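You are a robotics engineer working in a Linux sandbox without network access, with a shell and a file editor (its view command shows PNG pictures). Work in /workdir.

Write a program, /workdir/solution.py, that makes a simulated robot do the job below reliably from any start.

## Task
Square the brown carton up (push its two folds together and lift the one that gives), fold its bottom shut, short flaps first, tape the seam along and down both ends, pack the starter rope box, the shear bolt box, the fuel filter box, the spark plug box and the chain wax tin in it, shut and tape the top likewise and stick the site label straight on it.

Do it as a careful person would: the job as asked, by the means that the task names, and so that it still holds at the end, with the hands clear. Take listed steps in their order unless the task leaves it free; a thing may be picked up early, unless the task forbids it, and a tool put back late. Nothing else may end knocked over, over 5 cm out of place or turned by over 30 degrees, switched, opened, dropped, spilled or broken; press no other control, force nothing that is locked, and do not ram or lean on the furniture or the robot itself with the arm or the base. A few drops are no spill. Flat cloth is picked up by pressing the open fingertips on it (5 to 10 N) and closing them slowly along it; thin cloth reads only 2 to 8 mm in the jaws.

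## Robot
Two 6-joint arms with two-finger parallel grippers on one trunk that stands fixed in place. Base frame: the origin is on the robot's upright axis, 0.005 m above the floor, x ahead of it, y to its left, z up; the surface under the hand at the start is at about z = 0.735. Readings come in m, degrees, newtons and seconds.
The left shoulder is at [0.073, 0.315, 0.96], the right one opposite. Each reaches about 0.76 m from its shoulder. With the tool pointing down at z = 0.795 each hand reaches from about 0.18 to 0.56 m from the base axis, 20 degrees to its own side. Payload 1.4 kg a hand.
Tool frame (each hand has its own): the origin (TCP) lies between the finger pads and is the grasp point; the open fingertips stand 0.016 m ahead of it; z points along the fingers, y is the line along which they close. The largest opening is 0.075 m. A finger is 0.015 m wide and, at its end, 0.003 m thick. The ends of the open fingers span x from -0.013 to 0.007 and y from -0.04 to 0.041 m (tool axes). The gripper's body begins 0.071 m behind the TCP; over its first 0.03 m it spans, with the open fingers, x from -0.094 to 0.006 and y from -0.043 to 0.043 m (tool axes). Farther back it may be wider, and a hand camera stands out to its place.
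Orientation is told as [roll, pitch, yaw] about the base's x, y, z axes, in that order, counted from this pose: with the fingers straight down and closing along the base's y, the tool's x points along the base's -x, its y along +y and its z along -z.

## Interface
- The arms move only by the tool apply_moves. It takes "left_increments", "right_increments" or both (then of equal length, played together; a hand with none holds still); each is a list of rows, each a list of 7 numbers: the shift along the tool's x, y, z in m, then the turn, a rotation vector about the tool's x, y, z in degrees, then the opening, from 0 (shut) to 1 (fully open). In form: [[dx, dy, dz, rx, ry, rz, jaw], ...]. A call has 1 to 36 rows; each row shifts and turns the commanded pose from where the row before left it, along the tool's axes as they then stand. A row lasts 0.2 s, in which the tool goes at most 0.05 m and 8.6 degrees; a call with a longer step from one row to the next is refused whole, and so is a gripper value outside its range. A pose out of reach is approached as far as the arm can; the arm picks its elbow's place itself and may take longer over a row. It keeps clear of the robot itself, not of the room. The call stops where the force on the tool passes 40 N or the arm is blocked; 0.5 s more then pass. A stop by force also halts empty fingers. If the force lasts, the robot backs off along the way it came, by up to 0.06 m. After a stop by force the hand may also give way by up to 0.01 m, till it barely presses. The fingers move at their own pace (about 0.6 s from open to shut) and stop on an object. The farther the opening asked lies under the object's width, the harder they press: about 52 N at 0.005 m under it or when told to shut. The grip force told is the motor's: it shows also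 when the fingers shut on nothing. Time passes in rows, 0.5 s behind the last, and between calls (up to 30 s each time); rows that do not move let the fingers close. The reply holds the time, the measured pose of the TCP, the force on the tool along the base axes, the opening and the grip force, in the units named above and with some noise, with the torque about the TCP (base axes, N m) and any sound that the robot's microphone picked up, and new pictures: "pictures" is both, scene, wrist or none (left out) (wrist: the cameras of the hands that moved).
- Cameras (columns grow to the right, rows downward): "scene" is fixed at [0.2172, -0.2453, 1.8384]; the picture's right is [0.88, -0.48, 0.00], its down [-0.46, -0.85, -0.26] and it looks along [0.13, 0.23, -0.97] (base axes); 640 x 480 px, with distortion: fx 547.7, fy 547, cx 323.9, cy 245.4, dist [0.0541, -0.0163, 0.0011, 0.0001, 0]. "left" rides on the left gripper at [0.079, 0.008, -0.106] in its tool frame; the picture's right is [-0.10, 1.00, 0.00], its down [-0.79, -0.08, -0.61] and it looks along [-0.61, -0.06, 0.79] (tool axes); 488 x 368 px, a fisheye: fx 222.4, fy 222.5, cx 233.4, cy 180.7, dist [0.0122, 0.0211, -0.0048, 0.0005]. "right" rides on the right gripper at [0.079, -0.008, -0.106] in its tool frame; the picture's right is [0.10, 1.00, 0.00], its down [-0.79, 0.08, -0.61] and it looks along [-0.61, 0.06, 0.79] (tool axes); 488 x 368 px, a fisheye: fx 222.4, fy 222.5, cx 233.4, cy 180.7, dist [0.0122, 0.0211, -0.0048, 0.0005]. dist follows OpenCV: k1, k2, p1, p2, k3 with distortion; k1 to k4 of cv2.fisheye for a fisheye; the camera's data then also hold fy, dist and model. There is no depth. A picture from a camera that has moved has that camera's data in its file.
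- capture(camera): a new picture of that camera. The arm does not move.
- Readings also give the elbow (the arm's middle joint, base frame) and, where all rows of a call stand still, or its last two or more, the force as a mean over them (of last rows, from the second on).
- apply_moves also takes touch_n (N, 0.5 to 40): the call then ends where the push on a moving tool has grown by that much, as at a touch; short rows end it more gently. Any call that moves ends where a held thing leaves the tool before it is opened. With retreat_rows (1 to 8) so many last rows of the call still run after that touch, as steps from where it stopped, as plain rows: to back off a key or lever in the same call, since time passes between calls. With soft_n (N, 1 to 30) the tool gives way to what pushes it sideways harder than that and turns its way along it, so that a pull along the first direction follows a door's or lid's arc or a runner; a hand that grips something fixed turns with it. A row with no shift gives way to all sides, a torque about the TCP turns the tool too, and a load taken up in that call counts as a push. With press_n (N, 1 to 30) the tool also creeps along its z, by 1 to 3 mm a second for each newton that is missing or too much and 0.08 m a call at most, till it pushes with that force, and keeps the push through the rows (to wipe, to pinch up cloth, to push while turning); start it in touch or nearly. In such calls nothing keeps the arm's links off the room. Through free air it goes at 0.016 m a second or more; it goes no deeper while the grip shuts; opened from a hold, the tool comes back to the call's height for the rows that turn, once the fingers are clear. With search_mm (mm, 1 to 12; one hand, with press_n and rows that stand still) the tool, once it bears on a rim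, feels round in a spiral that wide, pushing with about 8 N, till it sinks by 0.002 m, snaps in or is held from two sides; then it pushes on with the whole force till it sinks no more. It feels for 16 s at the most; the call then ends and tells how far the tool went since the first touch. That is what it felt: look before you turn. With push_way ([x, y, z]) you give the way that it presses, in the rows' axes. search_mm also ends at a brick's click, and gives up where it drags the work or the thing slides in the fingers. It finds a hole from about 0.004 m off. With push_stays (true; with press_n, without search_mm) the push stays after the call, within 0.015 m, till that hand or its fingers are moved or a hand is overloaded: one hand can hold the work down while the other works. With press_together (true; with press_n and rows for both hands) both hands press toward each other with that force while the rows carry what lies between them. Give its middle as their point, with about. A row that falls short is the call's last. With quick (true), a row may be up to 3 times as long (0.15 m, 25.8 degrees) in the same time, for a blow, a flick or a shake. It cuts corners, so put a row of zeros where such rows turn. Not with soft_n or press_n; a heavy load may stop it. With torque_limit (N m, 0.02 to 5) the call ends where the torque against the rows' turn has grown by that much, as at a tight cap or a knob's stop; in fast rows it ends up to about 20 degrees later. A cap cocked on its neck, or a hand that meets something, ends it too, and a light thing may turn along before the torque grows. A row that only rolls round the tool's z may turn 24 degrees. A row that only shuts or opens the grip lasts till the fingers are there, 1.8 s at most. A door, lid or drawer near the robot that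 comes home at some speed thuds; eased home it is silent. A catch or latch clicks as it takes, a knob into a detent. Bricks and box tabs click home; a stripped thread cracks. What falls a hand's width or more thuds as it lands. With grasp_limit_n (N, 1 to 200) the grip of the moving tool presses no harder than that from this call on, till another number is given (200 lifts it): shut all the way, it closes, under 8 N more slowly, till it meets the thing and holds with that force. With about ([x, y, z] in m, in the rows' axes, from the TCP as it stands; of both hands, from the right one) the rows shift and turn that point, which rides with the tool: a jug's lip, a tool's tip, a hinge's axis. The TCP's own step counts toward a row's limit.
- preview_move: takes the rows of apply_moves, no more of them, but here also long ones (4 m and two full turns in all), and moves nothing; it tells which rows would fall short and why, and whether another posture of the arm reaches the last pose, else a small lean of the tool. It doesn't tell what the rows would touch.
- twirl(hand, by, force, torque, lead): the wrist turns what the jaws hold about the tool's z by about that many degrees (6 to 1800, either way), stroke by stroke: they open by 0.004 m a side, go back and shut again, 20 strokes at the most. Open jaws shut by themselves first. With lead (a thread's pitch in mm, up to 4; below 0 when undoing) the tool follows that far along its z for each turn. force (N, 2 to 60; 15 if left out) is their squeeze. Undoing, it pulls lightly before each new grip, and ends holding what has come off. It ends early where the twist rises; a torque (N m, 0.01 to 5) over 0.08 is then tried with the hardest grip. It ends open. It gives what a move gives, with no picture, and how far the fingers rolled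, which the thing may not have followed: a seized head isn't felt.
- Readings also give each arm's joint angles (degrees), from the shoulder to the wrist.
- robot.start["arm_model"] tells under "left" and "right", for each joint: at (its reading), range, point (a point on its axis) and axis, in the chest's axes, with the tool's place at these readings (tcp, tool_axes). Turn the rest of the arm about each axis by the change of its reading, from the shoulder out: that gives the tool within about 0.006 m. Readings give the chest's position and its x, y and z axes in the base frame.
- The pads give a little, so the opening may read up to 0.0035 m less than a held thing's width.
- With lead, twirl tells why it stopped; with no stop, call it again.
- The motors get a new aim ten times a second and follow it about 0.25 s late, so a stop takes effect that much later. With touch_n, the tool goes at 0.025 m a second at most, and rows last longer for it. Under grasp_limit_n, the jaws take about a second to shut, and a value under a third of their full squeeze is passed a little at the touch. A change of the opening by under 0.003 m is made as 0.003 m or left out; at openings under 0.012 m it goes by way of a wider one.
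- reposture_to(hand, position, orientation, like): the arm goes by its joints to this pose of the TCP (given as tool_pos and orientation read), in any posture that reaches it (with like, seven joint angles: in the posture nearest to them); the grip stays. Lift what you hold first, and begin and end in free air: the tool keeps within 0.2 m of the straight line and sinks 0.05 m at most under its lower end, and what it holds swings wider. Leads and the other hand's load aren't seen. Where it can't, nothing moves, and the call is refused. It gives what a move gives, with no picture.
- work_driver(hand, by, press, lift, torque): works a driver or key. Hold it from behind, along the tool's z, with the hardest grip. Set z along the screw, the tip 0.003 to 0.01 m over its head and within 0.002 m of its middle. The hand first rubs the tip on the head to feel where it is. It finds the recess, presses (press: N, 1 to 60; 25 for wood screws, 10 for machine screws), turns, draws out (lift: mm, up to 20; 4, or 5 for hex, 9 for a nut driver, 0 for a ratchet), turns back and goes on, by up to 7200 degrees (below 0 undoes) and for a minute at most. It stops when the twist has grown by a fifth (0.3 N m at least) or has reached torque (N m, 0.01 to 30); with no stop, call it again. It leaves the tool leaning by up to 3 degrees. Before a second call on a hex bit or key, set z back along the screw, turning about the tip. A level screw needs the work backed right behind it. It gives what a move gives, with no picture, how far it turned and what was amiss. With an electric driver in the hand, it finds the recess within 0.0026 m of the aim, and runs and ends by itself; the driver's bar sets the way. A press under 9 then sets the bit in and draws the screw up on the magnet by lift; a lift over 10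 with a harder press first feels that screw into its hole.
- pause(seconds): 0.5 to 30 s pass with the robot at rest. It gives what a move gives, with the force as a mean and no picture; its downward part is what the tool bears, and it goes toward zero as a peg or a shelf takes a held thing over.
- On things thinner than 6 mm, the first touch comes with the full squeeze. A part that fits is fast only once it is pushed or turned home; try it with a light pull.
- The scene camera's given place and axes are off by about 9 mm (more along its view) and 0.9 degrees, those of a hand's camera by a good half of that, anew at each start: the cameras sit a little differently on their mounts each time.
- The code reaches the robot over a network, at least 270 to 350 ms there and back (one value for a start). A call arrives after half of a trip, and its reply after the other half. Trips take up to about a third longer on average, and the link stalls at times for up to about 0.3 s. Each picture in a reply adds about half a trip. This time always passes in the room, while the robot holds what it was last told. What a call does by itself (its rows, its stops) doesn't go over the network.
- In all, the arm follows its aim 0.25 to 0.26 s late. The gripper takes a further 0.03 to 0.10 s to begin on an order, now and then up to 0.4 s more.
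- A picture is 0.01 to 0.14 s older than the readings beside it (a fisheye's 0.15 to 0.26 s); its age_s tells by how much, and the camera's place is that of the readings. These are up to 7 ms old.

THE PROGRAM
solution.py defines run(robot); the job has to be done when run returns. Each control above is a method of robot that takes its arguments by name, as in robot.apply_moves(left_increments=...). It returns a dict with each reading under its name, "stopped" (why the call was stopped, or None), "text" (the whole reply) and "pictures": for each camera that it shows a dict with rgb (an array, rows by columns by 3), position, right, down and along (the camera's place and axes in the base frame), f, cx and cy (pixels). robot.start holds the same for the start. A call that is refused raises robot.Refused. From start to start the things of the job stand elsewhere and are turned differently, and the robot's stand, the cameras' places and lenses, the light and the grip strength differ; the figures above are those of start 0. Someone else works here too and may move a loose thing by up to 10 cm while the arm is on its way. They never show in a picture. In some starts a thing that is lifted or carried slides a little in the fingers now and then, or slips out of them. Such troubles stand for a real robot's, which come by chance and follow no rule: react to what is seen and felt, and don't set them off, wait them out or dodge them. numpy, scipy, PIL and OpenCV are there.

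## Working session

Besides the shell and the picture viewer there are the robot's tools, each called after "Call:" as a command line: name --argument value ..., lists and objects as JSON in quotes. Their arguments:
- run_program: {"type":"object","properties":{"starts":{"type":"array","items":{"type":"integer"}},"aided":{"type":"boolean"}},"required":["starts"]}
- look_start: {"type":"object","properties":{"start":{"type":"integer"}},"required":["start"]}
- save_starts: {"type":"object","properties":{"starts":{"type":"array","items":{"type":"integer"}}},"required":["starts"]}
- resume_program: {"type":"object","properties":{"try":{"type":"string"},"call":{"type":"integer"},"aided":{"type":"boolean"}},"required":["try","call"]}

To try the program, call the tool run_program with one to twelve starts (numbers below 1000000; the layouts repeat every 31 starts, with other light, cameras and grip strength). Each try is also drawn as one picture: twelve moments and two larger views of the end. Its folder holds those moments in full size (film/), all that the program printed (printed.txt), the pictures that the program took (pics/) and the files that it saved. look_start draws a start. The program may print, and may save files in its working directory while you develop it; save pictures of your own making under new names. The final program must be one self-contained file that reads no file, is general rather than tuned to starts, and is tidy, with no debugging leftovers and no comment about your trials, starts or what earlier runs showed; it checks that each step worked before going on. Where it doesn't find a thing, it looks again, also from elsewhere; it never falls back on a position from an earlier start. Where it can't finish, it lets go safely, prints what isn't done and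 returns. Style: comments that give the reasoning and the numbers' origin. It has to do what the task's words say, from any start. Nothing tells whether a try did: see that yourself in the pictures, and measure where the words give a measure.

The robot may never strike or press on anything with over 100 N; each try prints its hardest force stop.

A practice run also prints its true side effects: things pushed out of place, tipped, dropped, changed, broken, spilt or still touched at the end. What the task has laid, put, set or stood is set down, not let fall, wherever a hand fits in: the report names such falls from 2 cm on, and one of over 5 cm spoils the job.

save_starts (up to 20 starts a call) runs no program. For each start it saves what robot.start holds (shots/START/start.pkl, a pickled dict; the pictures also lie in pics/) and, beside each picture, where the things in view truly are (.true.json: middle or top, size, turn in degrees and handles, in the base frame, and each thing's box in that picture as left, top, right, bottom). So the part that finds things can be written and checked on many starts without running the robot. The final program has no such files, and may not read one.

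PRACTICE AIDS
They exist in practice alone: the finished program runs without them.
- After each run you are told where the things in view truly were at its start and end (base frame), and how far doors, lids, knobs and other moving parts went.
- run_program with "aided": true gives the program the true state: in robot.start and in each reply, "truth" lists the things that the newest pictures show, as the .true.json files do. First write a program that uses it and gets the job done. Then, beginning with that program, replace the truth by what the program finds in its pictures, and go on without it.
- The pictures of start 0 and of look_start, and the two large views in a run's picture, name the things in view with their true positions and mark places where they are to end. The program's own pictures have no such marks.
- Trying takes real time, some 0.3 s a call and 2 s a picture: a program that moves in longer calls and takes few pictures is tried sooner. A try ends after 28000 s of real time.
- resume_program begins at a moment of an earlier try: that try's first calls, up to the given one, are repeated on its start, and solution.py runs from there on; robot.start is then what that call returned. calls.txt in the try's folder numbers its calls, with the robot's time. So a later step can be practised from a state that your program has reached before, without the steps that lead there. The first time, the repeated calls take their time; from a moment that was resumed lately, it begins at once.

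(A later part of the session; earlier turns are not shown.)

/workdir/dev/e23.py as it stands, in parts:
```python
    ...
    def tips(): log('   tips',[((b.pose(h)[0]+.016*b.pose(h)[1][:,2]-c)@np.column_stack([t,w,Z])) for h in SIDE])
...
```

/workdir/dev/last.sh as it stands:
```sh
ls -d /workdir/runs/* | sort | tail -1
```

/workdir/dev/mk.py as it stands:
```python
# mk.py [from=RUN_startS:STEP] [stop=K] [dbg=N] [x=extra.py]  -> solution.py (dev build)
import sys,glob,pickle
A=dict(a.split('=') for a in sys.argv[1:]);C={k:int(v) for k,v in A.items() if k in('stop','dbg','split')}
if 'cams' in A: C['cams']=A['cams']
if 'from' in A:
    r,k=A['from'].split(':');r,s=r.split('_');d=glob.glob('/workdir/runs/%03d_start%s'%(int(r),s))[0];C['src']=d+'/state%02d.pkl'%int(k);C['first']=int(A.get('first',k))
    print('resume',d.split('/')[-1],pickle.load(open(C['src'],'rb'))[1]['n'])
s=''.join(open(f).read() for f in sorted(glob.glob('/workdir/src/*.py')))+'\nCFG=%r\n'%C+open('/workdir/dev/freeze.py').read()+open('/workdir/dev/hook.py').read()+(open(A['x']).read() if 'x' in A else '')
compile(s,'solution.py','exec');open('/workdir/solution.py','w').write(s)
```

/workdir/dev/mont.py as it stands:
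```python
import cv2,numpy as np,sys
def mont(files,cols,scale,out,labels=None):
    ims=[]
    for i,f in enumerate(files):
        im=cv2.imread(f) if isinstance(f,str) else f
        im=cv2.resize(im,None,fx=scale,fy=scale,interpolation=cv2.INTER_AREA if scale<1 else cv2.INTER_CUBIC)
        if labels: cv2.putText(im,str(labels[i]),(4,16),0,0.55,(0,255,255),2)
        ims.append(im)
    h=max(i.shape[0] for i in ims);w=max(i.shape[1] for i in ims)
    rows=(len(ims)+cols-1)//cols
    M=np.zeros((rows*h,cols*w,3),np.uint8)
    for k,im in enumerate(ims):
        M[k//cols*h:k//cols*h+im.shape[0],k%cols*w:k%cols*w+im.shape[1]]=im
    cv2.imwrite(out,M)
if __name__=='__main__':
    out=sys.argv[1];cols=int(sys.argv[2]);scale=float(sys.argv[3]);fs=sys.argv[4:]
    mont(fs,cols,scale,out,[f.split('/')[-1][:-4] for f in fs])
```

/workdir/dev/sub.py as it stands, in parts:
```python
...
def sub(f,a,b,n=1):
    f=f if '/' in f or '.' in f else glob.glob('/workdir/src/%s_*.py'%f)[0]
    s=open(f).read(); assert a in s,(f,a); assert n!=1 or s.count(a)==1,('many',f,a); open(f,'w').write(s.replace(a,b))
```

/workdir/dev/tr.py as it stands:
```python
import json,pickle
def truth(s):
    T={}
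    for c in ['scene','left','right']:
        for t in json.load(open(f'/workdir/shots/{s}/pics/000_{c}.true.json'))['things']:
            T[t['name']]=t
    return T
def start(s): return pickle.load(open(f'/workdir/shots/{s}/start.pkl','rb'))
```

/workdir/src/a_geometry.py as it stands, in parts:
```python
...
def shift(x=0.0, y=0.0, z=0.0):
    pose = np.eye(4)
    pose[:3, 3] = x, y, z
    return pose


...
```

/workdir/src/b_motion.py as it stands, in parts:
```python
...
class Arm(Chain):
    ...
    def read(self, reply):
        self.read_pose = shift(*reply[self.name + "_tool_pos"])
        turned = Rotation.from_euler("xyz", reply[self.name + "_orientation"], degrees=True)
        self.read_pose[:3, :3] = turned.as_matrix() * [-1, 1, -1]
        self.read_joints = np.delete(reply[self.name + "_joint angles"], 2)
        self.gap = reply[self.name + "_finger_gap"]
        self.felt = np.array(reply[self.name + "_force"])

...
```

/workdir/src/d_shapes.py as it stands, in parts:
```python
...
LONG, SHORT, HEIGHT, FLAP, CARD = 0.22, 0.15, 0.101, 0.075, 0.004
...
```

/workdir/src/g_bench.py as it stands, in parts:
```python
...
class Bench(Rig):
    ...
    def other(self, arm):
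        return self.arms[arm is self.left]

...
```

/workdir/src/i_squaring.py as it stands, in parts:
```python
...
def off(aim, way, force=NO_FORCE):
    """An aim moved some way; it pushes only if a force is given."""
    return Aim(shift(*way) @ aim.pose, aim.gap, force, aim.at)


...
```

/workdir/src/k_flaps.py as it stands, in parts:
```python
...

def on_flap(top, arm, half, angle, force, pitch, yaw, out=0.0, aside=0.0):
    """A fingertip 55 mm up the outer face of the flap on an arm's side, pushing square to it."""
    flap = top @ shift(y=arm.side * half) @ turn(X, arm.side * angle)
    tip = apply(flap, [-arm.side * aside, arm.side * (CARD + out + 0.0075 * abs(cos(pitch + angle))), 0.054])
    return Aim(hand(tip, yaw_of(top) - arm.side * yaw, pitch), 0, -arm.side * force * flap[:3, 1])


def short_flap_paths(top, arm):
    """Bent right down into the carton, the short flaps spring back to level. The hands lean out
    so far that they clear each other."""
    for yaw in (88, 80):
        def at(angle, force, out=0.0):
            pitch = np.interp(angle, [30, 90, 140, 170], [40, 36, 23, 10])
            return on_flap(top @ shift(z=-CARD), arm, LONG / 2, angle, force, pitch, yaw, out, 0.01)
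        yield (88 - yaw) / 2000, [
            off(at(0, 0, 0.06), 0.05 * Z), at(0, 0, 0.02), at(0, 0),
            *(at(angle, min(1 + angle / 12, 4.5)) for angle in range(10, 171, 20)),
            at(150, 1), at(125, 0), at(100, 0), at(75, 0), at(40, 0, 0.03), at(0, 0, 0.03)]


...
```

```bash
cd /workdir && cat src/e_*
```

```text
# ---------------------------------------------------------------- finding things in pictures

# Colours with the table taken as neutral grey of brightness 1: the hue and how far it may be off,
# the least and greatest saturation, and the least brightness.
COLOURS = {"card": (31, 7, 0.25, 0.6, 0.35), "tape": (29, 9, 0.55, 1, 0.35),
           "blue": (220, 20, 0.22, 1, 0.6), "red": (0, 11, 0.28, 1, 0.5),
           "green": (124, 30, 0.22, 1, 0.4), "yellow": (47, 8, 0.36, 1, 0.6),
           "orange": (20, 7, 0.36, 1, 0.6), "gun": (14, 24, 0.45, 1, 0.45),
           "white": (0, 360, -1, 0.16, 1.3), "table": (0, 360, -1, 0.09, 0.62)}


def ramp(value, width):
    return np.clip(value / width, -1, 1)


def sample(image, pixels):
    """An image's values at pixels of any shape; zero outside."""
    grid = np.float32(pixels).reshape(len(pixels), -1, 2)
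    values = cv2.remap(image, grid, None, cv2.INTER_LINEAR)
    return values.reshape(pixels.shape[:-1] + image.shape[2:])


def rims(faces, count=6):
    """Points round each face, close enough together for a fisheye's bent lines."""
    shares = (np.arange(count) / count)[:, None]
    points = faces[:, :, None] + (np.roll(faces, -1, 1) - faces)[:, :, None] * shares
    return points.reshape(len(faces), -1, 3)


def silhouette(view, faces):
    mask = np.zeros(view.rgb.shape[:2], np.uint8)
    points = apply(view.inverse, rims(faces))
    for outline in view.pixels(points[points[..., 2].max(1) > 0]):
        cv2.fillPoly(mask, [np.int32(outline * 16)], 1, shift=4)
    return mask


def unhidden(view):
    """1 where a picture shows the room, 0 where it shows the robot, a load or the lens's rim."""
    rows, columns = view.rgb.shape[:2]
    hidden = np.uint8(norm(np.dstack(np.meshgrid(range(columns), range(rows))) - view.centre)
                      > 1.08 * view.focal[0])
    for arm, (_, gap) in view.states.items():
        frames = arm.links(view.joints(arm))
        wedge = np.array([[a[i - 1], a[i], b[i], b[i - 1]] for a, b in zip(FINGER, FINGER[1:])
                          for i in range(4)]) + gap / 2 * Y
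        hidden |= silhouette(view, apply(frames[-1], np.vstack([wedge, wedge * [1, -1, 1], PALM])))
        balls = moved(view.inverse, body_balls(frames))
        for ball in balls[(balls[:, 3] > 0.01) & (balls[:, 2] > balls[:, 3])]:
            size = view.focal[0] * np.arcsin(ball[3] / norm(ball[:3]))
            cv2.circle(hidden, np.int32(view.pixels(ball[:3])).tolist(), int(size), 1, -1)
    for arm, load in view.loads.items():
        for pose, half in load.blocks:
            hidden |= silhouette(view, apply(arm.links(view.joints(arm))[-1] @ pose, CUBE * half))
    return 1 - cv2.dilate(hidden, np.ones((9, 9)))


def balance(views):
    """Learn the table's colour in one camera: the bluish grey among all that is seen at its height."""
    ground = np.mgrid[0.3:0.62:0.01, -0.45:0.45:0.01, 0:1].reshape(3, -1).T
    shown = np.vstack([sample(view.rgb * unhidden(view)[..., None], view.project(ground))
                       for view in views]).astype(float)
    shown = shown[shown.min(1) > 50]
    warmth = (shown[:, 0] - shown[:, 2]) / shown.sum(1)
    low, high = np.percentile(warmth, [8, 40])
    return np.median(shown[(warmth > low) & (warmth < high)], axis=0)


def prepare(view):
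    if not view.maps:
        view.maps["hsv"] = cv2.cvtColor(np.float32(view.rgb / view.arm.grey), cv2.COLOR_RGB2HSV)
        view.maps["unhidden"] = unhidden(view)


def evidence(view, colour):
    """For each pixel: 1 if it has the colour, -1 if not, 0 if that can't be told."""
    prepare(view)
    if colour not in view.maps:
        hue, saturation, value = np.moveaxis(view.maps["hsv"], -1, 0)
        middle, off, least, most, bright = COLOURS[colour]
        found = np.min([ramp(off - np.abs(wrap(hue - middle)), 3), ramp(value - bright, 0.15),
                        ramp(saturation - least, 0.1)], axis=0)
        pale = ramp(most + 0.04 * (most == 1) - saturation, 0.04)
        # What is too deep a brown for card may be tape on it as well as the roll beside it.
        found = np.minimum(found, np.maximum(pale, 0) if colour == "card" else pale)
        # Closing wipes out print and slits.
        found = cv2.morphologyEx(np.float32(found), cv2.MORPH_CLOSE, np.ones((5, 5)))
        view.maps[colour] = found * view.maps["unhidden"]
    return view.maps[colour]


CELL = 0.005
GROUND = np.dstack(np.mgrid[0.05:0.95:CELL, -0.85:0.85:CELL])


def from_above(views, colour, height):
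    """What the views say of a colour on a level plane; only what lies in it shows alike in all."""
    plane = np.dstack([GROUND, np.full(GROUND.shape[:2], height)])
    said = np.array([sample(evidence(view, colour), view.project(plane))
                     / norm(plane - view.pose[:3, 3]) ** 2 for view in views])
    return np.float32(said.sum(0) / (np.abs(said).sum(0) + 0.3))


def likely_places(plan, faces, yaws):
    """(score, x, y, yaw) for each yaw, best first: where the faces, seen from above, lie on the
    colour and have none of it round them."""
    reach = int(norm(faces[..., :2]).max() / CELL) + 4
    places = []
    for yaw in yaws:
        inside = np.zeros((2 * reach + 1,) * 2, np.float32)
        for face in apply(turn(Z, yaw), faces):
            cv2.fillPoly(inside, [np.int32((face[:, 1::-1] / CELL + reach) * 16)], 1, shift=4)
        around = cv2.dilate(inside, np.ones((7, 7))) - inside
        score = cv2.filter2D(plan, -1, inside / inside.sum() - around / around.sum(),
                             borderType=cv2.BORDER_CONSTANT) / 2
        places.append((score.max(), *GROUND.reshape(-1, 2)[score.argmax()], yaw))
    return sorted(places, reverse=True)


def outline_misses(view, colour, faces, reach, in_sight):
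    """Along a model's outline: which of its rim points show, their outward normals and lengths in
    the picture, and how far out (in pixels; nan if nowhere near) the colour ends there."""
    ends = view.project(rims(faces, 12))
    middles = ends[:, 1::2].reshape(-1, 2)
    along = (np.roll(ends[:, ::2], -1, 1) - ends[:, ::2]).reshape(-1, 2)
    normals = unit(along[:, ::-1] * [1, -1])
    mask = np.float32(cv2.morphologyEx(silhouette(view, faces), cv2.MORPH_CLOSE, np.ones((9, 9))))
    sides = sample(mask, middles - 1.5 * normals) - sample(mask, middles + 1.5 * normals)
    shows = np.flatnonzero((np.abs(sides) > 0.6) & (sample(in_sight, middles) > 0))
    if not len(shows):
        return shows, np.zeros((0, 2)), np.zeros(0), np.zeros(0)
    normals = normals[shows] * np.sign(sides[shows, None])
    steps = np.arange(-reach - 3, reach + 3.1, 0.5)
    profile = sample(evidence(view, colour), middles[shows, None] + steps[:, None] * normals[:, None])
    runs = cv2.blur(profile, (5, 1))
    inner, outer = runs[:, 3:-9], -runs[:, 9:-3]
    edge = (inner + outer) * (np.minimum(inner, outer) > 0.25)
    best = (edge * (1 - 0.25 * (steps[6:-6] / max(reach, 8)) ** 2)).argmax(1)
    misses = np.where(edge.max(1) > 0, steps[6:-6][best], np.nan)
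    return shows, normals, np.minimum(norm(along[shows]), 25), misses


Fit = namedtuple("Fit", "values match shown doubt")
# How far from the outline, in pixels, the edges are sought in each round of a fit.
FROM_AFAR = (30, 25, 20, 14, 10, 7, 5, 4, 3, 3)


def unscreened(view, point, blocks):
    """1 where a picture shows neither the robot nor one of the blocks that are nearer than a point."""
    prepare(view)
    mask, eye = view.maps["unhidden"], view.pose[:3, 3]
    for pose, half in blocks:
        if norm(pose[:3, 3] - eye) < norm(point - eye):
            mask = mask & ~silhouette(view, apply(pose, CUBE * half))
    return mask


def fit(views, model, values, doubt, reaches=FROM_AFAR[3:], screens=()):
    """Adjust a model's values until its outlines lie on the colours' edges in all the views.

    model(values) gives {colour: faces}. match is the share of the outline that lies within two
    pixels of an edge, shown the outline's length in pixels, doubt what is left of the first doubt.
    """
    first, doubt = np.array(values, float), np.array(doubt, float)
    values = first.copy()
    middle = np.vstack(list(model(values).values())).mean((0, 1))
    sights = [unscreened(view, middle, screens) for view in views]
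    for reach in reaches:
        parts = model(values)
        varied = [model(values + change) for change in np.diag(doubt * 1e-3)]
        normal, slope = np.eye(len(values)), (first - values) / doubt
        matched = shown = 0.0
        for colour, faces in parts.items():
            points = np.array([rims(each[colour], 12)[:, 1::2].reshape(-1, 3)
                               for each in [parts] + varied])
            for view, in_sight in zip(views, sights):
                shows, normals, lengths, misses = outline_misses(view, colour, faces, max(reach, 6), in_sight)
                pixels = view.project(points[:, shows])
                effect = ((pixels[1:] - pixels[0]) * normals).sum(-1) / 1e-3
                # About every 20 pixels of outline count as one measurement good to a pixel; close
                # by, where a pixel is under 1.5 mm, that is the unit instead.
                size = np.maximum(0.0015 * view.focal[0] / norm(points[0, shows] - view.pose[:3, 3]), 1)
                lengths = lengths / size
                weights = np.nan_to_num(lengths / 20 / (size ** 2 + (2.5 * misses / reach) ** 2))
                normal += effect * weights @ effect.T
                slope += effect @ (weights * np.nan_to_num(misses))
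                matched += lengths[np.abs(misses) <= 2 * size].sum()
                shown += lengths.sum()
        values += np.linalg.solve(normal, slope) * doubt
    return Fit(values, matched / max(shown, 1), shown, np.sqrt(np.diag(inv(normal))) * doubt)
```

```bash
cd /workdir && python3 dev/mk.py from=85_2:3 stop=4 split=2 x=dev/x_tip.py cams=both && cat dev/x_tip.py && cat dev/vw.py dev/lg.sh dev/ls.sh
```

```text
resume 085_start2 49
def persist(step,b,*a): return step(b,*a)
# vw.py RUN_start first last [cams=lrs] [size] [zoom]: pictures by call number (l,r wrist; s scene)
import sys;exec(open('/workdir/dev/env.py').read());import cam
a=sys.argv;ims=[];lab=[];cams=a[4] if len(a)>4 else 'lr';S=int(a[5]) if len(a)>5 else 380;zoom=float(a[6]) if len(a)>6 else 1
for run in a[1].split(','):
  d=glob.glob('/workdir/runs/%03d_start%s'%tuple(map(int,run.split('_'))))[0];fs=sorted(glob.glob(d+'/views/*.pkl'));last=int(fs[-1].split('/')[-1][:3])
  ns=[int(x) for x in a[2].split(',')] if ',' in a[2] else range(int(a[2])%(last+1),int(a[3])%(last+1)+1)
  b=Bench(FakeRobot(0));thaw(b,sorted(glob.glob(d+'/state*.pkl'))[-1]);P=np.r_[(b.carton.pose[:2,3] if b.carton.pose is not None else [.42,0]),.82]
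  for f in fs:
    n,c=os.path.basename(f)[:-4].split('_')
    if int(n) not in ns or c[0] not in cams: continue
    x=pickle.load(open(f,'rb'));im=np.ascontiguousarray(x['rgb'][...,::-1])
    if c=='scene':
        R=np.array([x['right'],x['down'],x['along']]);pr=lambda P:(lambda p:p[:2]/p[2]*x['f']+[x['cx'],x['cy']])(R@(P-x['position']));w=.33/zoom
        im=cv2.warpAffine(im,cv2.getAffineTransform(np.float32([pr(P),pr(P-w*Y),pr(P+w*X)]),np.float32([[S/2,S*.375],[S,S*.375],[S/2,-S*.125]])),(S,int(S*.75)),flags=cv2.INTER_CUBIC)
    else:
        im=cv2.getRectSubPix(im,(int(488/zoom),int(368/zoom)),(243.5-20*(zoom>1),183.5-20*(zoom>1)));im=cv2.resize(im[::-1,::-1],(S,int(S*.75)),interpolation=cv2.INTER_AREA if S*zoom<488 else cv2.INTER_CUBIC)
    ims.append(im);lab.append(n+c[0])
mont(ims,min(len(ims),max(1,1560//S)//len(cams)*len(cams)),1,'/workdir/v/a.png',lab)
cat ${1:-$(/workdir/dev/last.sh)}/log.txt | sed -E 's/ p\[[^]]*\]//g; s/ g0.000//g; s/ [a-z][bt]f=0//g; s/\[ +/[/g; s/  +/ /g; s/ (bbf|fbf|lbf|rbf|lw)=9[0-9]//g; s/brown=//'
# short logs of all starts of a run (default newest): only troubles and carton fits after a change
r=${1:-$(ls /workdir/runs | tail -1 | cut -c1-3)}
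for d in /workdir/runs/${r}_start${2:-*}; do echo "#### $(basename $d)"; sh /workdir/dev/lg.sh $d | grep -vE ' m(0\.[5-9].|1\.00) [0-9]+ d\[-?[0-4] -?[0-4] -?[0-2]\]' | grep -vE '^ (take|down|slide \[-?0\. -?0\. -?0\.\]|>)|here$' | sed -E 's/^(== [0-9]+) [^#]*(#[0-9]+).*/\1 \2/; s/ \[0\.[0-9]+, -?0\.[0-9]+\] -?[0-9]+$//; s/ (box|carton)//' | uniq | cut -c1-230; done
```

Call:
resume_program --try "085_start2" --call 49 --aided true

```text
start 2: the program ran to its end; ended at 287 s after 62 calls; force stops 0; side effects: none; picture: runs/092_start2/film.png
truly, at the start (base frame, m): brown carton middle [0.492, 0.213, 0.738], turned -80.0 degrees; starter rope box middle [0.385, 0.595, 0.748], turned 160.0 degrees; brown carton inside top [0.448, 0.205, 0.815], turned -80.0 degrees; shear bolt box middle [0.306, 0.441, 0.751], turned -8.0 degrees; fuel filter box middle [0.44, 0.369, 0.755], turned -143.0 degrees; spark plug box middle [0.3, 0.588, 0.749], turned -82.0 degrees; chain wax tin middle [0.453, -0.314, 0.754], turned 81.0 degrees; site label middle [0.558, 0.443, 0.812], turned -80.0 degrees; brown carton back bottom flap middle [0.431, 0.05, 0.747], turned to 0.0 degrees (shut 90.0, open 0.0); brown carton front bottom flap middle [0.405, 0.197, 0.738], turned to 0.0 degrees (shut 90.0, open 0.0); brown carton left bottom flap middle [0.403, 0.232, 0.745], turned to 0.0 degrees (shut 90.0, open 0.0); brown carton back wall middle [0.519, 0.065, 0.747], turned to 178.0 degrees (shut 90.0, open 0.0); brown carton left wall middle [0.486, 0.247, 0.745], turned to 2.0 degrees (shut 90.0, open 0.0); brown carton back top flap middle [0.606, 0.081, 0.747], turned to 0.0 degrees (shut 90.0, open 0.0); red tape gun middle [0.581, -0.146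, 0.765], turned 16.0 degrees; brown carton front top flap middle [0.58, 0.228, 0.738], turned to 0.0 degrees (shut 90.0, open 0.0)
truly, at the end (base frame, m): brown carton middle [0.322, 0.063, 0.863], turned -8.0 degrees; starter rope box middle [0.385, 0.595, 0.748], turned 160.0 degrees; brown carton inside top [0.333, 0.139, 0.907], turned -8.0 degrees; shear bolt box middle [0.306, 0.441, 0.751], turned -8.0 degrees; fuel filter box middle [0.296, 0.693, 0.755], turned -156.0 degrees; spark plug box middle [0.3, 0.588, 0.749], turned -82.0 degrees; chain wax tin middle [0.453, -0.314, 0.754], turned 81.0 degrees; site label middle [0.558, 0.443, 0.812], turned -80.0 degrees; brown carton left bottom flap middle [0.277, 0.12, 0.948], turned to 1.4 degrees (shut 90.0, open 0.0); brown carton left wall middle [0.276, 0.121, 0.863], turned to 39.5 degrees (shut 90.0, open 0.0); brown carton back bottom flap middle [0.451, 0.145, 0.952], turned to 0.1 degrees (shut 90.0, open 0.0); brown carton left top flap middle [0.276, 0.121, 0.778], turned to 0.0 degrees (shut 90.0, open 0.0); brown carton front bottom flap middle [0.322, 0.063, 0.952], turned to -0.4 degrees (shut 90.0, open 0.0); brown carton back wall middle [0.451, 0.145, 0.863], turned to 140.5 degrees (shut 90.0, open 0.0); brown carton back top flap middle [0.451, 0.145, 0.774], turned to -1.1 degrees (shut 90.0, open 0.0); label feeder middle [0.583, 0.448, 0.774], turned -80.0 degrees
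truly, parts that move: brown carton back bottom flap turns from 90 (shut) to 0 (open) degrees: 0 at the start, -4.3 to 1.6 on the way, 0.1 at the end; brown carton front bottom flap turns from 90 (shut) to 0 (open) degrees: 0 at the start, -3.4 to 1.3 on the way, -0.4 at the end; brown carton left bottom flap turns from 90 (shut) to 0 (open) degrees: 0 at the start, 0 to 6.5 on the way, 1.4 at the end; brown carton back wall turns from 90 (shut) to 0 (open) degrees: 178 at the start, 45 to 178 on the way, 140.5 at the end; brown carton left wall turns from 90 (shut) to 0 (open) degrees: 2 at the start, 2 to 135 on the way, 39.5 at the end; brown carton back top flap turns from 90 (shut) to 0 (open) degrees: 0 at the start, -1.2 to 0.2 on the way, -1.1 at the end; brown carton front top flap turns from 90 (shut) to 0 (open) degrees: 0 at the start, -0.6 to 0.4 on the way, -0.6 at the end; brown carton left top flap turns from 90 (shut) to 0 (open) degrees: 0 at the start, 0 to 0 on the way, 0 at the end
FAIL the flaps did not go down
```

```bash
cd /workdir && sh dev/lg.sh && python3 dev/vw.py 92_2 53 58 lrs 380
```

```text
== 3 fold the bottom's short flaps #49 t=0 cpu=0
 spot [0.4 0.1] -78 0.015 
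 fit #52 carton [0.428 0.098] [-89 99 2 -1 2 1] m0.91 1447 d[1 -2 0] [0.357, 0.09] -89
 > 2/14 #56 t=173 |l e[-2 1 -3] 1d F[2 0 1] g2 |r e[-2 0 1] 0d F[2 1 1] g0 lw=87 [0.35, 0.092] -88
 > 4/14 #58 t=176 |l e[-4 0 -3] 1d F[2 -1 1] g2 |r e[-2 0 1] 0d F[2 1 1] g0 lw=86 [0.342, 0.088] -85
 > 6/14 #60 t=179 |l e[-4 0 -3] 1d F[2 0 1] g2 |r e[-2 0 1] 0d F[1 0 1] g0 lw=85 [0.336, 0.084] -82
 > 8/14 #62 t=182 |l e[-4 0 -2] 1d F[2 -1 0] g2 |r e[-2 0 1] 0d F[2 1 1] g0 lw=84 [0.33, 0.081] -80
 > 10/14 #64 t=184 |l e[-2 -1 -3] 1d F[2 0 1] g2 |r e[-2 0 1] 0d F[2 -1 1] g0 lw=84 [0.33, 0.077] -78
 > 12/14 #66 t=187 |l e[-2 -1 -2] 1d F[2 0 1] g39 |r e[-2 0 1] 0d F[2 2 1] g0 lw=84 [0.33, 0.077] -78
 > 14/14 #68 t=191 |l e[0 -1 1] 1d F[-3 1 -2] g39 |r e[-2 0 1] 0d F[1 1 1] g0 lw=84 [0.33, 0.077] -78
 fit #69 carton [0.401 0.085] [-78 85 1 -2 2 1] m0.80 1144 d[3 -12 0] lw=84 [0.33, 0.077] -78
 spot [0.401 0.085] -78 0.01179 here
 fit #71 carton [0.401 0.084] [-78 84 1 -2 1 1] m0.95 1003 d[0 -1 0] lw=84 [0.33, 0.077] -78
 > 2/12 #73 t=202 |l e[0 -1 0] 0d F[2 1 2] g0 |r e[0 0 1] 0d F[3 0 1] g0 lw=84 [0.33, 0.077] -78
 > 4/12 #75 t=205 |l e[-1 -3 0] 1d F[-3 1 -1] g0 |r e[-1 4 3] 1d F[-2 -2 -2] g0 lbf=5 lw=70 rbf=5 [0.332, 0.069] -59
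 > 6/12 #77 t=208 |l e[-9 -4 -6] 2d F[-1 3 1] g0 |r e[0 6 7] 2d F[-1 -4 2] g0 lbf=3 lw=33 rbf=2 [0.328, 0.075] -27
 > 8/12 #79 t=212 |l e[-15 8 -12] 4d F[-1 3 4] g0 |r e[8 8 34] 6d F[0 -4 13] g0 fbf=-3 lbf=4 lw=21 [0.331, 0.087] -24
 > 10/12 #81 t=215 |l e[-14 6 14] 2d F[-7 6 12] g0 |r e[18 -13 17] 4d F[-1 -5 9] g0 fbf=-3 lbf=3 lw=11 rbf=2 [0.327, 0.096] -25
 > 12/12 #83 t=223 |l e[-10 -2 43] 4d F[-9 6 23] g0 |r e[20 -5 48] 6d F[-3 -5 13] g0 fbf=-3 lbf=3 lw=11 rbf=2 [0.328, 0.098] -25
 folded |l e[-10 -2 43] 4d F[-9 6 23] g0 |r e[20 -5 48] 6d F[-3 -5 13] g0 fbf=-3 lbf=3 lw=11 rbf=2 [0.328, 0.098] -25
 > 2/6 #85 t=227 |l e[-15 0 7] 3d F[-2 3 6] g0 |r e[25 -7 11] 5d F[7 0 4] g0 bbf=-4 fbf=-2 lbf=2 lw=4 rbf=4 [0.33, 0.101] -23
 > 4/6 #87 t=230 |l e[-2 1 0] 0d F[0 0 -1] g0 |r e[-2 -1 -2] 1d F[2 3 0] g0 lw=30 [0.321, 0.059] -8
 > 6/6 #89 t=234 |l e[-2 0 -1] 0d F[1 -1 1] g0 |r e[-1 1 0] 0d F[2 1 0] g0 lw=39 [0.322, 0.063] -8
 fit #90 carton NO [0.439 0.038] [-106 101 0 90 -1 90] m0.42 1275 d[38 -46 -28] lw=39 [0.322, 0.063] -8
 fit #90 carton NO [0.439 0.038] [-106 101 0 90 -1 90] m0.42 1275 d[38 -46 -28] lw=39 [0.322, 0.063] -8
 fit #92 carton NO [0.428 0.046] [-82 84 2 90 0 90] m0.19 1346 d[28 -38 -4] lw=39 [0.322, 0.063] -8
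 fit #92 carton NO [0.428 0.046] [-82 84 2 90 0 90] m0.19 1346 d[28 -38 -4] lw=39 [0.322, 0.063] -8
 fit #94 carton NO [0.351 0.051] [-74 70 1 89 0 90] m0.34 1428 d[-50 -33 4] lw=39 [0.322, 0.063] -8
 fit #94 carton NO [0.351 0.051] [-74 70 1 89 0 90] m0.34 1428 d[-50 -33 4] lw=39 [0.322, 0.063] -8
 fit #110 carton NO [0.425 0.043] [-113 106 1 90 1 92] m0.26 2664 d[24 -41 -35] lw=39 [0.322, 0.063] -8
 fit #110 carton [0.38 0.103] [-9 42 1 70 1 90] m0.69 2380 d[-21 20 70] lw=39 [0.322, 0.063] -8
 FAILED #110 the flaps did not go down
fold_flaps:1987 <- fold_short_flaps:2269 <- persist:2424 <- run:2409
 > fail #111 t=287 |l e[-1 0 0] 0d F[1 1 1] g0 |r e[-1 0 2] 0d F[1 -1 1] g0 lw=39 [0.322, 0.063] -8
```

View /workdir/v/a.png

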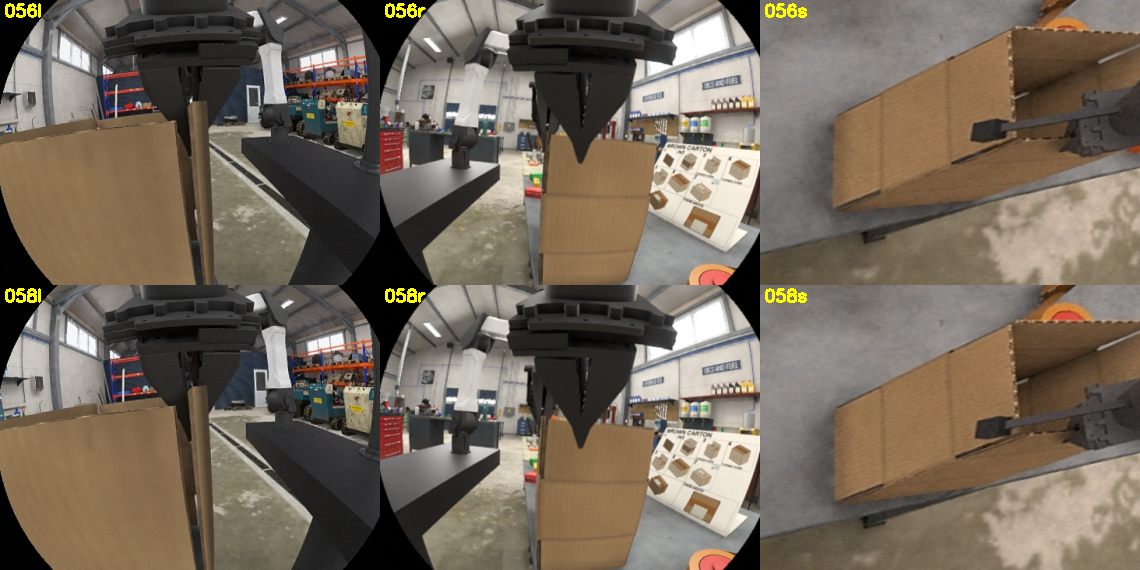

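```bash
cd /workdir && cat dev/sub.py && python3 - <<'E'
exec(open('/workdir/dev/sub.py').read())
sub('k','''def on_flap(top, arm, half, angle, force, pitch, yaw, out=0.0, aside=0.0):''','''def on_flap(top, arm, half, angle, force, pitch, yaw, out=0.0, gap=0.0):''')
sub('k','''[-arm.side * aside, arm.side''','''[0, arm.side''')
sub('k','''pitch), 0, -arm.side * force''','''pitch), gap, -arm.side * force''')
sub('k','''    """Bent right down into the carton, the short flaps spring back to level. The hands lean out
    so far that they clear each other."""
    for yaw in (88, 80):
        def at(angle, force, out=0.0):
            pitch = np.interp(angle, [30, 90, 140, 170], [40, 36, 23, 10])
            return on_flap(top @ shift(z=-CARD), arm, LONG / 2, angle, force, pitch, yaw, out, 0.01)
        yield (88 - yaw) / 2000, [
            off(at(0, 0, 0.06), 0.05 * Z), at(0, 0, 0.02), at(0, 0),
            *(at(angle, min(1 + angle / 12, 4.5)) for angle in range(10, 171, 20)),
            at(150, 1), at(125, 0), at(100, 0), at(75, 0), at(40, 0, 0.03), at(0, 0, 0.03)]''','''    """Bent right down into the carton, the short flaps spring back to level. The bare tube would
    slip sideways between the hands and fold up, so they meet the flaps squarely, with both their
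    rubber tips. Later they lean out just so far that they clear each other."""
    for yaw, first in itertools.product((90, 84, 78), (74, 66)):
        def at(angle, force, out=0.0):
            pitch = np.interp(angle, [0, 50, 90, 140, 170], [first, 40, 36, 23, 10])
            return on_flap(top @ shift(z=-CARD), arm, LONG / 2, angle, force, pitch, yaw, out, 0.036)
        yield (90 - yaw) / 3000 + (74 - first) / 4000, [
            at(0, 0, 0.05), at(0, 0, 0.02), at(0, 0),
            *(at(angle, min(1 + angle / 12, 4.5)) for angle in range(10, 171, 20)),
            at(150, 1), at(125, 0), at(100, 0), at(75, 0), at(50, 0, 0.03), at(35, 0, 0.06)]''')
E
cat dev/env.py | head -90; cat dev/dry.py
```

```text
import glob
def sub(f,a,b,n=1):
    f=f if '/' in f or '.' in f else glob.glob('/workdir/src/%s_*.py'%f)[0]
    s=open(f).read(); assert a in s,(f,a); assert n!=1 or s.count(a)==1,('many',f,a); open(f,'w').write(s.replace(a,b))
# exec'd by offline scripts: loads src + helpers
import sys,glob,pickle,time,os,json
sys.path.insert(0,'/workdir/dev')
for _f in sorted(glob.glob('/workdir/src/*.py')): exec(compile(open(_f).read(),_f,'exec'))
from tr import truth,start
from mont import mont
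np.set_printoptions(precision=3,suppress=True,linewidth=200)
def load_survey(s,cal=True):
    d=glob.glob('/workdir/runs/042_start%d'%s)[0];st,A=pickle.load(open(d+'/survey.pkl','rb'));arms={}
    for n,a in A.items():
        arms[n]=Arm(n,start(s));arms[n].__dict__.update({k:x for k,x in a.items() if k!='shoulder'})
    views=[]
    for x in st:
        v=View.__new__(View);v.__dict__.update(x);v.arm=arms[x['arm']];v.states={arms[n]:q for n,q in x['states'].items()};v.loads={};views.append(v)
    arms=list(arms.values())
    if cal:
        for a,(z,m,sh,cl) in zip(arms,pickle.load(open(d+'/cal.pkl','rb'))): a.zero_error=z;a.mount=m;a.shoulder=shift(*sh-.74*Z);a.cloud=cl-.74*Z
    for v in views: v.place()
    for a in arms: a.grey=balance([v for v in views if v.arm is a])
    return views,arms,d
def drawpoly(im,v,P,col,k=1,closed=True):
    P=np.asarray(P,float);Q=np.vstack([np.linspace(a,b,8) for a,b in zip(P,np.roll(P,-1,0))]);uv=v.pixels(apply(inv(v.pose),Q))
    cv2.polylines(im,[np.int32(((uv+.5)*k-.5)*16)],True,col,1,cv2.LINE_AA,4)
def big(v,k): return cv2.resize(v.rgb[...,::-1],None,fx=k,fy=k,interpolation=cv2.INTER_CUBIC)

def outline(im,v,faces,col=(255,0,255)):
    cv2.drawContours(im,cv2.findContours(silhouette(v,faces),cv2.RETR_LIST,cv2.CHAIN_APPROX_NONE)[0],-1,col,1)
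class FakeRobot:
    class Refused(Exception): pass
    def __init__(s,n): s.start=start(n)
def replay_survey(s):
    views,arms,d=load_survey(s,False);b=Bench(FakeRobot(s));b.left,b.right=b.arms=arms;it=iter(views)
    for v in views:v.maps={}
    b.swing=lambda *a,**k:None;b.look=lambda *a:[next(it),next(it)]
    b.survey();del b.swing,b.look;return b,views
def fake_bench(s):
    f='/workdir/dev/benches/%d.pkl'%s
    if os.path.exists(f):
        b=Bench(FakeRobot(s));thaw(b,f);return b
    b=Bench(FakeRobot(s));T=truth(s);z0=[t for t in T.values() if 'box' in t['name']][0]['foot_top_z'][0]
    for a in b.arms: a.shoulder=Chain(a.side,z0).shoulder;a.aim=Aim(a.links(SURVEY[-1])[-1],0);a.gap=0
    I=T['brown carton inside'];b.carton.pose=placed(*I['top'][:2],0,I['yaw'])@shift(.075,.045)
    for t in b.things[2:]:
        n=[k for k in T if k.endswith(t.name)]
        if n: t.pose=placed(*T[n[0]]['centre'][:2],t.height,T[n[0]]['yaw']+90*(t is b.label))
    return b
exec(open('/workdir/dev/freeze.py').read())
def LOG(*a): pass
def DBG(*a): pass
def STATE(*a): return ""
CFG={}
def dry(b,verbose=False):
    "make a bench run without a robot: moves succeed at once, things are where expected"
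    global gauge,fit
    b.rows=0
    for t in b.loose:
        if t.arm is None: t.arm=b.right if t is b.gun or t.round else b.left
    def call(control,**k):
        b.rows+=max([len(v) for n,v in k.items() if n.endswith('increments')]+[0])+4;G.n+=1
        for a in b.arms:
            q=a.joints_for(shift(*.02*unit(a.aim.force)*(norm(a.aim.force)>18))@a.aim.pose)[0];a.read_joints=q-a.zero_error-a.strain(q,a.aim)[1]
            if a.aim.gap>0 or not a.load.blocks: a.gap=a.aim.gap
            if 'grasp_limit_n' in k and a.name+'_increments' in k and a.aim.gap==0:
                t=min([t for t in b.things if t.pose is not None],key=lambda t:distance_to(t.blocks(),np.r_[a.tip,0][None]));a.gap=getattr(t,'width',.003)
        return {'stopped':None,'heard':'rip rip rip snap'}
    b.call=call;b.look=lambda *a:[None]
    Thing.refit=lambda *a,**k:True;Thing.best_fit=lambda *a:Fit(0,1,1,1);gauge=lambda *a:None;fit=lambda *a:Fit(np.zeros(3),1,999,0)
    return b
def load_views(run,*ns,state=None):
    d=glob.glob('/workdir/runs/%03d_start%s'%tuple(map(int,run.split('_'))))[0];b=Bench(FakeRobot(0));thaw(b,d+'/'+state+'.pkl' if state else sorted(glob.glob(d+'/state*.pkl'))[-1]);arms={a.name:a for a in b.arms};out=[]
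    for n in ns:
        for f in sorted(glob.glob(d+'/views/%03d_[lr]*.pkl'%n)):
            x=pickle.load(open(f,'rb'));v=View.__new__(View);v.__dict__.update(x);v.arm=arms[x['arm']];v.states={arms[k]:q for k,q in x['states'].items()};v.loads={arms[k]:Load(None,*q) for k,q in x.get('loads',{}).items()};v.place();out.append(v)
    return b,out
def topview(b,extra=(),k=330):
    im=np.full((int(.95*k),int(1.6*k),3),40,np.uint8)
    def px(P): P=np.asarray(P);return np.int32(np.c_[(.85-P[:,1])*k,(.95-P[:,0])*k])
    def hull(bl): return cv2.convexHull(px(apply(bl[0],np.array(list(itertools.product((-1,1),repeat=3)))*bl[1])))
    if b.table is not None: cv2.fillPoly(im,[px(apply(b.table,TABLE_TOP[0]))],(110,110,110))
    C=dict(white=(230,230,230),card=(100,150,190),gun=(60,60,220),blue=(255,80,0),red=(0,0,255),green=(0,200,0),yellow=(0,230,230),orange=(0,130,255))
    for t in b.things:
        for bl in t.blocks(): cv2.fillPoly(im,[hull(bl)],C[t.colour])
    for bl in list(extra)+CHEST: cv2.polylines(im,[hull(bl)],True,(255,0,255),1)
    return im
def state(run,k):
    d=glob.glob('/workdir/runs/%03d_start%s'%tuple(map(int,run.split('_'))))[0];b=Bench(FakeRobot(0));thaw(b,d+('/state%02d.pkl'%k if k!='f' else '/fail.pkl'));return b
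def watch(b):
    "dry bench that prints the least distance between the arms in two-handed moves"
    m=b.move
    def mv(paths,speed=.12,**k):
# dry.py BENCH|RUN_START:K [last]  : dry run of STEPS
exec(open('/workdir/dev/env.py').read())
import traceback
V=os.environ.get('V')
def LOG(*a):
    if V or a[0].strip() in('park','regrasp','slide'): print('     ',*a)
for src in sys.argv[1].split(','):
    k0=int(src.split(':')[1]) if ':' in src else 1
    b=watch(dry(state(src.split(':')[0],k0) if ':' in src else fake_bench(int(src))));out=[];print('#',src);G.n=0
    for k,(n,f,*a) in list(enumerate(STEPS))[k0:int(sys.argv[2]) if len(sys.argv)>2 else 99]:
        t=time.time();p=b.carton.pose
        try: f(b,*a)
        except Failed as e:
            print('FAIL',k,n,e,' <- '.join('%s:%d'%(x.name,x.lineno) for x in traceback.extract_tb(e.__traceback__)[:0:-1]));freeze(b,'/tmp/dryfail.pkl');cv2.imwrite('/workdir/v/a.png',topview(b));break
        out.append('%d:%.0fs'%(k,time.time()-t)+('' if np.allclose(p,b.carton.pose) else '(%.2f %.2f %d)'%(*b.carton.pose[:2,3],yaw_of(b.carton.pose))))
        if V: print(out[-1])
    print(' '.join(out),'calls',G.n,'secs',b.rows//5,flush=True)
```

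```bash
cd /workdir && sed -i 's/ (bbf|fbf|lbf|rbf|lw)=9\[0-9\]/ (bbf|fbf|lbf|rbf)=90/' dev/lg.sh && python3 dev/mk.py from=85_2:3 stop=5 split=3 x=dev/x_tip.py cams=wrist
```

```text
resume 085_start2 49
```

Call:
resume_program --try "085_start2" --call 49 --aided true

```text
start 2: the program ran to its end; ended at 293 s after 60 calls; force stops 0; side effects: none; picture: runs/093_start2/film.png
truly, at the start (base frame, m): brown carton middle [0.492, 0.213, 0.738], turned -80.0 degrees; starter rope box middle [0.385, 0.595, 0.748], turned 160.0 degrees; brown carton inside top [0.448, 0.205, 0.815], turned -80.0 degrees; shear bolt box middle [0.306, 0.441, 0.751], turned -8.0 degrees; fuel filter box middle [0.44, 0.369, 0.755], turned -143.0 degrees; spark plug box middle [0.3, 0.588, 0.749], turned -82.0 degrees; chain wax tin middle [0.453, -0.314, 0.754], turned 81.0 degrees; site label middle [0.558, 0.443, 0.812], turned -80.0 degrees; brown carton back bottom flap middle [0.431, 0.05, 0.747], turned to 0.0 degrees (shut 90.0, open 0.0); brown carton front bottom flap middle [0.405, 0.197, 0.738], turned to 0.0 degrees (shut 90.0, open 0.0); brown carton left bottom flap middle [0.403, 0.232, 0.745], turned to 0.0 degrees (shut 90.0, open 0.0); brown carton back wall middle [0.519, 0.065, 0.747], turned to 178.0 degrees (shut 90.0, open 0.0); brown carton left wall middle [0.486, 0.247, 0.745], turned to 2.0 degrees (shut 90.0, open 0.0); brown carton back top flap middle [0.606, 0.081, 0.747], turned to 0.0 degrees (shut 90.0, open 0.0); red tape gun middle [0.581, -0.146, 0.765], turned 16.0 degrees; brown carton front top flap middle [0.58, 0.228, 0.738], turned to 0.0 degrees (shut 90.0, open 0.0)
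truly, at the end (base frame, m): brown carton middle [0.471, -0.021, 0.863], turned -167.0 degrees; starter rope box middle [0.385, 0.595, 0.748], turned 160.0 degrees; shear bolt box middle [0.306, 0.441, 0.751], turned -8.0 degrees; fuel filter box middle [0.296, 0.693, 0.755], turned -156.0 degrees; spark plug box middle [0.3, 0.588, 0.749], turned -82.0 degrees; site label middle [0.558, 0.443, 0.812], turned -80.0 degrees; brown carton back bottom flap middle [0.491, -0.142, 0.936], turned to 53.1 degrees (shut 90.0, open 0.0); brown carton front bottom flap middle [0.477, -0.051, 0.937], turned to 53.0 degrees (shut 90.0, open 0.0); brown carton back wall middle [0.498, -0.172, 0.863], turned to 92.6 degrees (shut 90.0, open 0.0); brown carton right bottom flap middle [0.412, -0.114, 0.902], turned to 102.3 degrees (shut 90.0, open 0.0); brown carton right wall middle [0.375, -0.121, 0.863], turned to 87.4 degrees (shut 90.0, open 0.0); brown carton back top flap middle [0.497, -0.172, 0.774], turned to 1.0 degrees (shut 90.0, open 0.0); brown carton front top flap middle [0.471, -0.022, 0.774], turned to 1.0 degrees (shut 90.0, open 0.0); brown carton left wall middle [0.593, -0.072, 0.863], turned to 87.4 degrees (shut 90.0, open 0.0); brown carton right top flap middle [0.375, -0.121, 0.778], turned to -0.0 degrees (shut 90.0, open 0.0); brown carton left top flap middle [0.593, -0.072, 0.778], turned to 0.0 degrees (shut 90.0, open 0.0)
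truly, parts that move: brown carton back bottom flap turns from 90 (shut) to 0 (open) degrees: 0 at the start, -2.4 to 90.6 on the way, 53.1 at the end; brown carton front bottom flap turns from 90 (shut) to 0 (open) degrees: 0 at the start, -2 to 90.6 on the way, 53 at the end; brown carton left bottom flap turns from 90 (shut) to 0 (open) degrees: 0 at the start, 0 to 168.3 on the way, 101 at the end; brown carton back wall turns from 90 (shut) to 0 (open) degrees: 178 at the start, 83.4 to 178 on the way, 92.6 at the end; brown carton left wall turns from 90 (shut) to 0 (open) degrees: 2 at the start, 2 to 96.6 on the way, 87.4 at the end; brown carton back top flap turns from 90 (shut) to 0 (open) degrees: 0 at the start, -0.4 to 1 on the way, 1 at the end; brown carton front top flap turns from 90 (shut) to 0 (open) degrees: 0 at the start, 0 to 2.4 on the way, 1 at the end; brown carton right bottom flap turns from 90 (shut) to 0 (open) degrees: -0 at the start, -0 to 170.6 on the way, 102.3 at the end
```

```bash
cd /workdir && sh dev/lg.sh
```

```text
== 3 fold the bottom's short flaps #49 t=0 cpu=0
 spot [0.427 0.1 ] -88 0.015 here
 fit #51 carton [0.428 0.099] [-87 102 2 1 1 1] m0.89 703 d[1 -1 1] lw=96 [0.357, 0.09] -89
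 > 3/12 #53 t=167 |l e[-3 0 -2] 0d F[2 1 0] g36 |r e[-1 1 0] 0d F[0 -1 2] g36 lw=95 [0.357, 0.09] -88
 > 6/12 #55 t=172 |l e[0 2 -2] 0d F[-3 3 2] g36 |r e[2 -4 -1] 1d F[-2 -5 1] g36 bbf=-2 lbf=49 lw=95 rbf=46 [0.356, 0.09] -88
 > 9/12 #57 t=175 |l e[-2 2 -1] 1d F[-2 -1 4] g36 |r e[2 -5 1] 1d F[-2 -2 2] g36 lbf=109 lw=92 rbf=105 [0.355, 0.09] -88
 > 12/12 #59 t=184 |l e[2 -1 6] 1d F[-4 -3 3] g36 |r e[-2 -7 2] 2d F[-3 -1 -1] g36 lbf=168 lw=92 rbf=170 [0.356, 0.092] -88
 folded |l e[2 -1 6] 1d F[-4 -3 3] g36 |r e[-2 -7 2] 2d F[-3 -1 -1] g36 lbf=168 lw=92 rbf=170 [0.356, 0.092] -88
 > 3/6 #61 t=188 |l e[-1 0 -2] 0d F[3 -1 1] g36 |r e[-2 0 -2] 1d F[3 3 0] g36 lbf=101 lw=91 rbf=102 [0.356, 0.092] -88
 > 6/6 #63 t=192 |l e[-2 0 -2] 0d F[-3 -1 -3] g36 |r e[-3 0 -1] 0d F[2 1 1] g36 lbf=101 lw=91 rbf=102 [0.356, 0.092] -88
 fit #64 carton [0.428 0.095] [-88 92 0 91 -1 93] m0.93 991 d[0 -4 0] lbf=101 lw=91 rbf=102 [0.356, 0.092] -88
== 4 fold the bottom's long flaps #64 t=194 cpu=2
 spot [0.48 -0.1 ] 12 0.01483 
 park tape gun
 fit #66 tape gun [0.575 -0.145] [17] m0.79 549 d[1 0 0] 
 take tape gun |r e[-3 0 0] 0d F[-2 1 2] g21
 down |r e[-1 0 3] 0d F[1 0 -4] g21
 > 3/5 #73 t=217 |l e[-2 0 -2] 0d F[-3 -1 -2] g36 |r e[0 0 3] 0d F[0 1 1] g41 lbf=101 lw=91 rbf=102 [0.356, 0.092] -88
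 > 5/5 #75 t=220 |l e[-2 0 -2] 0d F[-3 -2 -1] g36 |r e[-2 1 -1] 1d F[-1 0 -2] g41 lbf=101 lw=91 rbf=102 [0.356, 0.092] -88
 fit #76 tape gun [0.688 -0.201] [9] m0.75 433 d[2 3 0] 
 fit #79 carton [0.43 0.094] [-87 92 -2 91 0 99] m0.82 1345 d[2 -1 0] lbf=101 lw=91 rbf=102 [0.356, 0.092] -88
 > 3/14 #83 t=240 |l e[0 -2 1] 0d F[1 1 1] g36 |r e[-2 2 -1] 1d F[2 2 0] g2 lbf=101 lw=88 rbf=102 [0.371, 0.071] -107
 > 6/14 #85 t=244 |l e[0 -2 1] 0d F[2 1 0] g36 |r e[-2 2 1] 0d F[-1 -1 0] g2 lbf=101 lw=88 rbf=102 [0.411, 0.032] -138
 > 9/14 #87 t=248 |l e[0 -2 1] 0d F[2 1 0] g36 |r e[-2 2 0] 0d F[-3 -2 -1] g2 lbf=101 lw=88 rbf=102 [0.467, -0.022] -168
 > 12/14 #89 t=251 |l e[0 -2 1] 0d F[2 1 1] g36 |r e[-1 2 2] 0d F[0 -1 1] g39 lbf=101 lw=88 rbf=102 [0.467, -0.021] -168
 > 14/14 #91 t=255 |l e[0 -2 1] 0d F[1 1 1] g36 |r e[-1 1 1] 0d F[-3 -2 -2] g39 lbf=101 lw=88 rbf=102 [0.467, -0.021] -168
 fit #92 carton [0.477 -0.101] [-167 88 -2 91 1 111] m0.76 1266 d[-6 -1 1] lbf=101 lw=88 rbf=102 [0.467, -0.021] -168
 spot [0.477 -0.101] 13 0.00811 here
 fit #94 carton [0.476 -0.097] [-168 88 -2 91 0 111] m0.87 1418 d[0 4 -1] lbf=101 lw=88 rbf=102 [0.467, -0.021] -168
 > 3/13 #96 t=268 |l e[-3 0 -1] 0d F[-3 3 -2] g0 |r e[0 1 -1] 0d F[3 -1 2] g0 lbf=101 lw=88 rbf=102 [0.467, -0.021] -168
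 > 6/13 #98 t=271 |l e[2 0 -4] 0d F[-3 8 0] g0 |r e[-2 -3 -5] 1d F[3 -6 1] g0 bbf=27 fbf=29 lbf=101 lw=87 rbf=102 [0.468, -0.02] -168
 > 9/13 #100 t=274 |l e[3 3 -4] 1d F[2 2 7] g0 |r e[-1 -5 -3] 1d F[2 -4 7] g0 bbf=56 fbf=60 ftf=2 lbf=101 lw=87 rbf=102 [0.467, -0.018] -168
 > 12/13 #102 t=276 |l e[3 3 -4] 1d F[0 0 8] g0 |r e[-1 -5 -4] 2d F[0 0 9] g0 ftf=2 lbf=101 lw=87 rbf=102 [0.467, -0.018] -168
 > 13/13 #104 t=284 |l e[2 3 -5] 1d F[0 0 12] g0 |r e[-2 -4 -5] 1d F[0 1 11] g0 ftf=2 lbf=101 lw=87 rbf=102 [0.467, -0.018] -168
 folded |l e[2 3 -5] 1d F[0 0 12] g0 |r e[-2 -4 -5] 1d F[0 1 11] g0 ftf=2 lbf=101 lw=87 rbf=102 [0.467, -0.018] -168
 > 3/6 #106 t=287 |l e[2 0 -2] 0d F[-4 3 -1] g0 |r e[2 1 0] 0d F[-3 0 -1] g0 bbf=53 fbf=53 lbf=101 lw=87 rbf=102 [0.471, -0.021] -167
 > 6/6 #108 t=291 |l e[0 -1 -1] 0d F[3 -2 0] g0 |r e[-2 1 0] 0d F[-3 1 -2] g0 bbf=53 fbf=53 lbf=101 lw=87 rbf=102 [0.471, -0.021] -167
 fit #109 carton [0.479 -0.098] [-166 87 54 91 54 111] m0.90 1173 d[3 -2 1] bbf=53 fbf=53 lbf=101 lw=87 rbf=102 [0.471, -0.021] -167
== END #109 t=293
```

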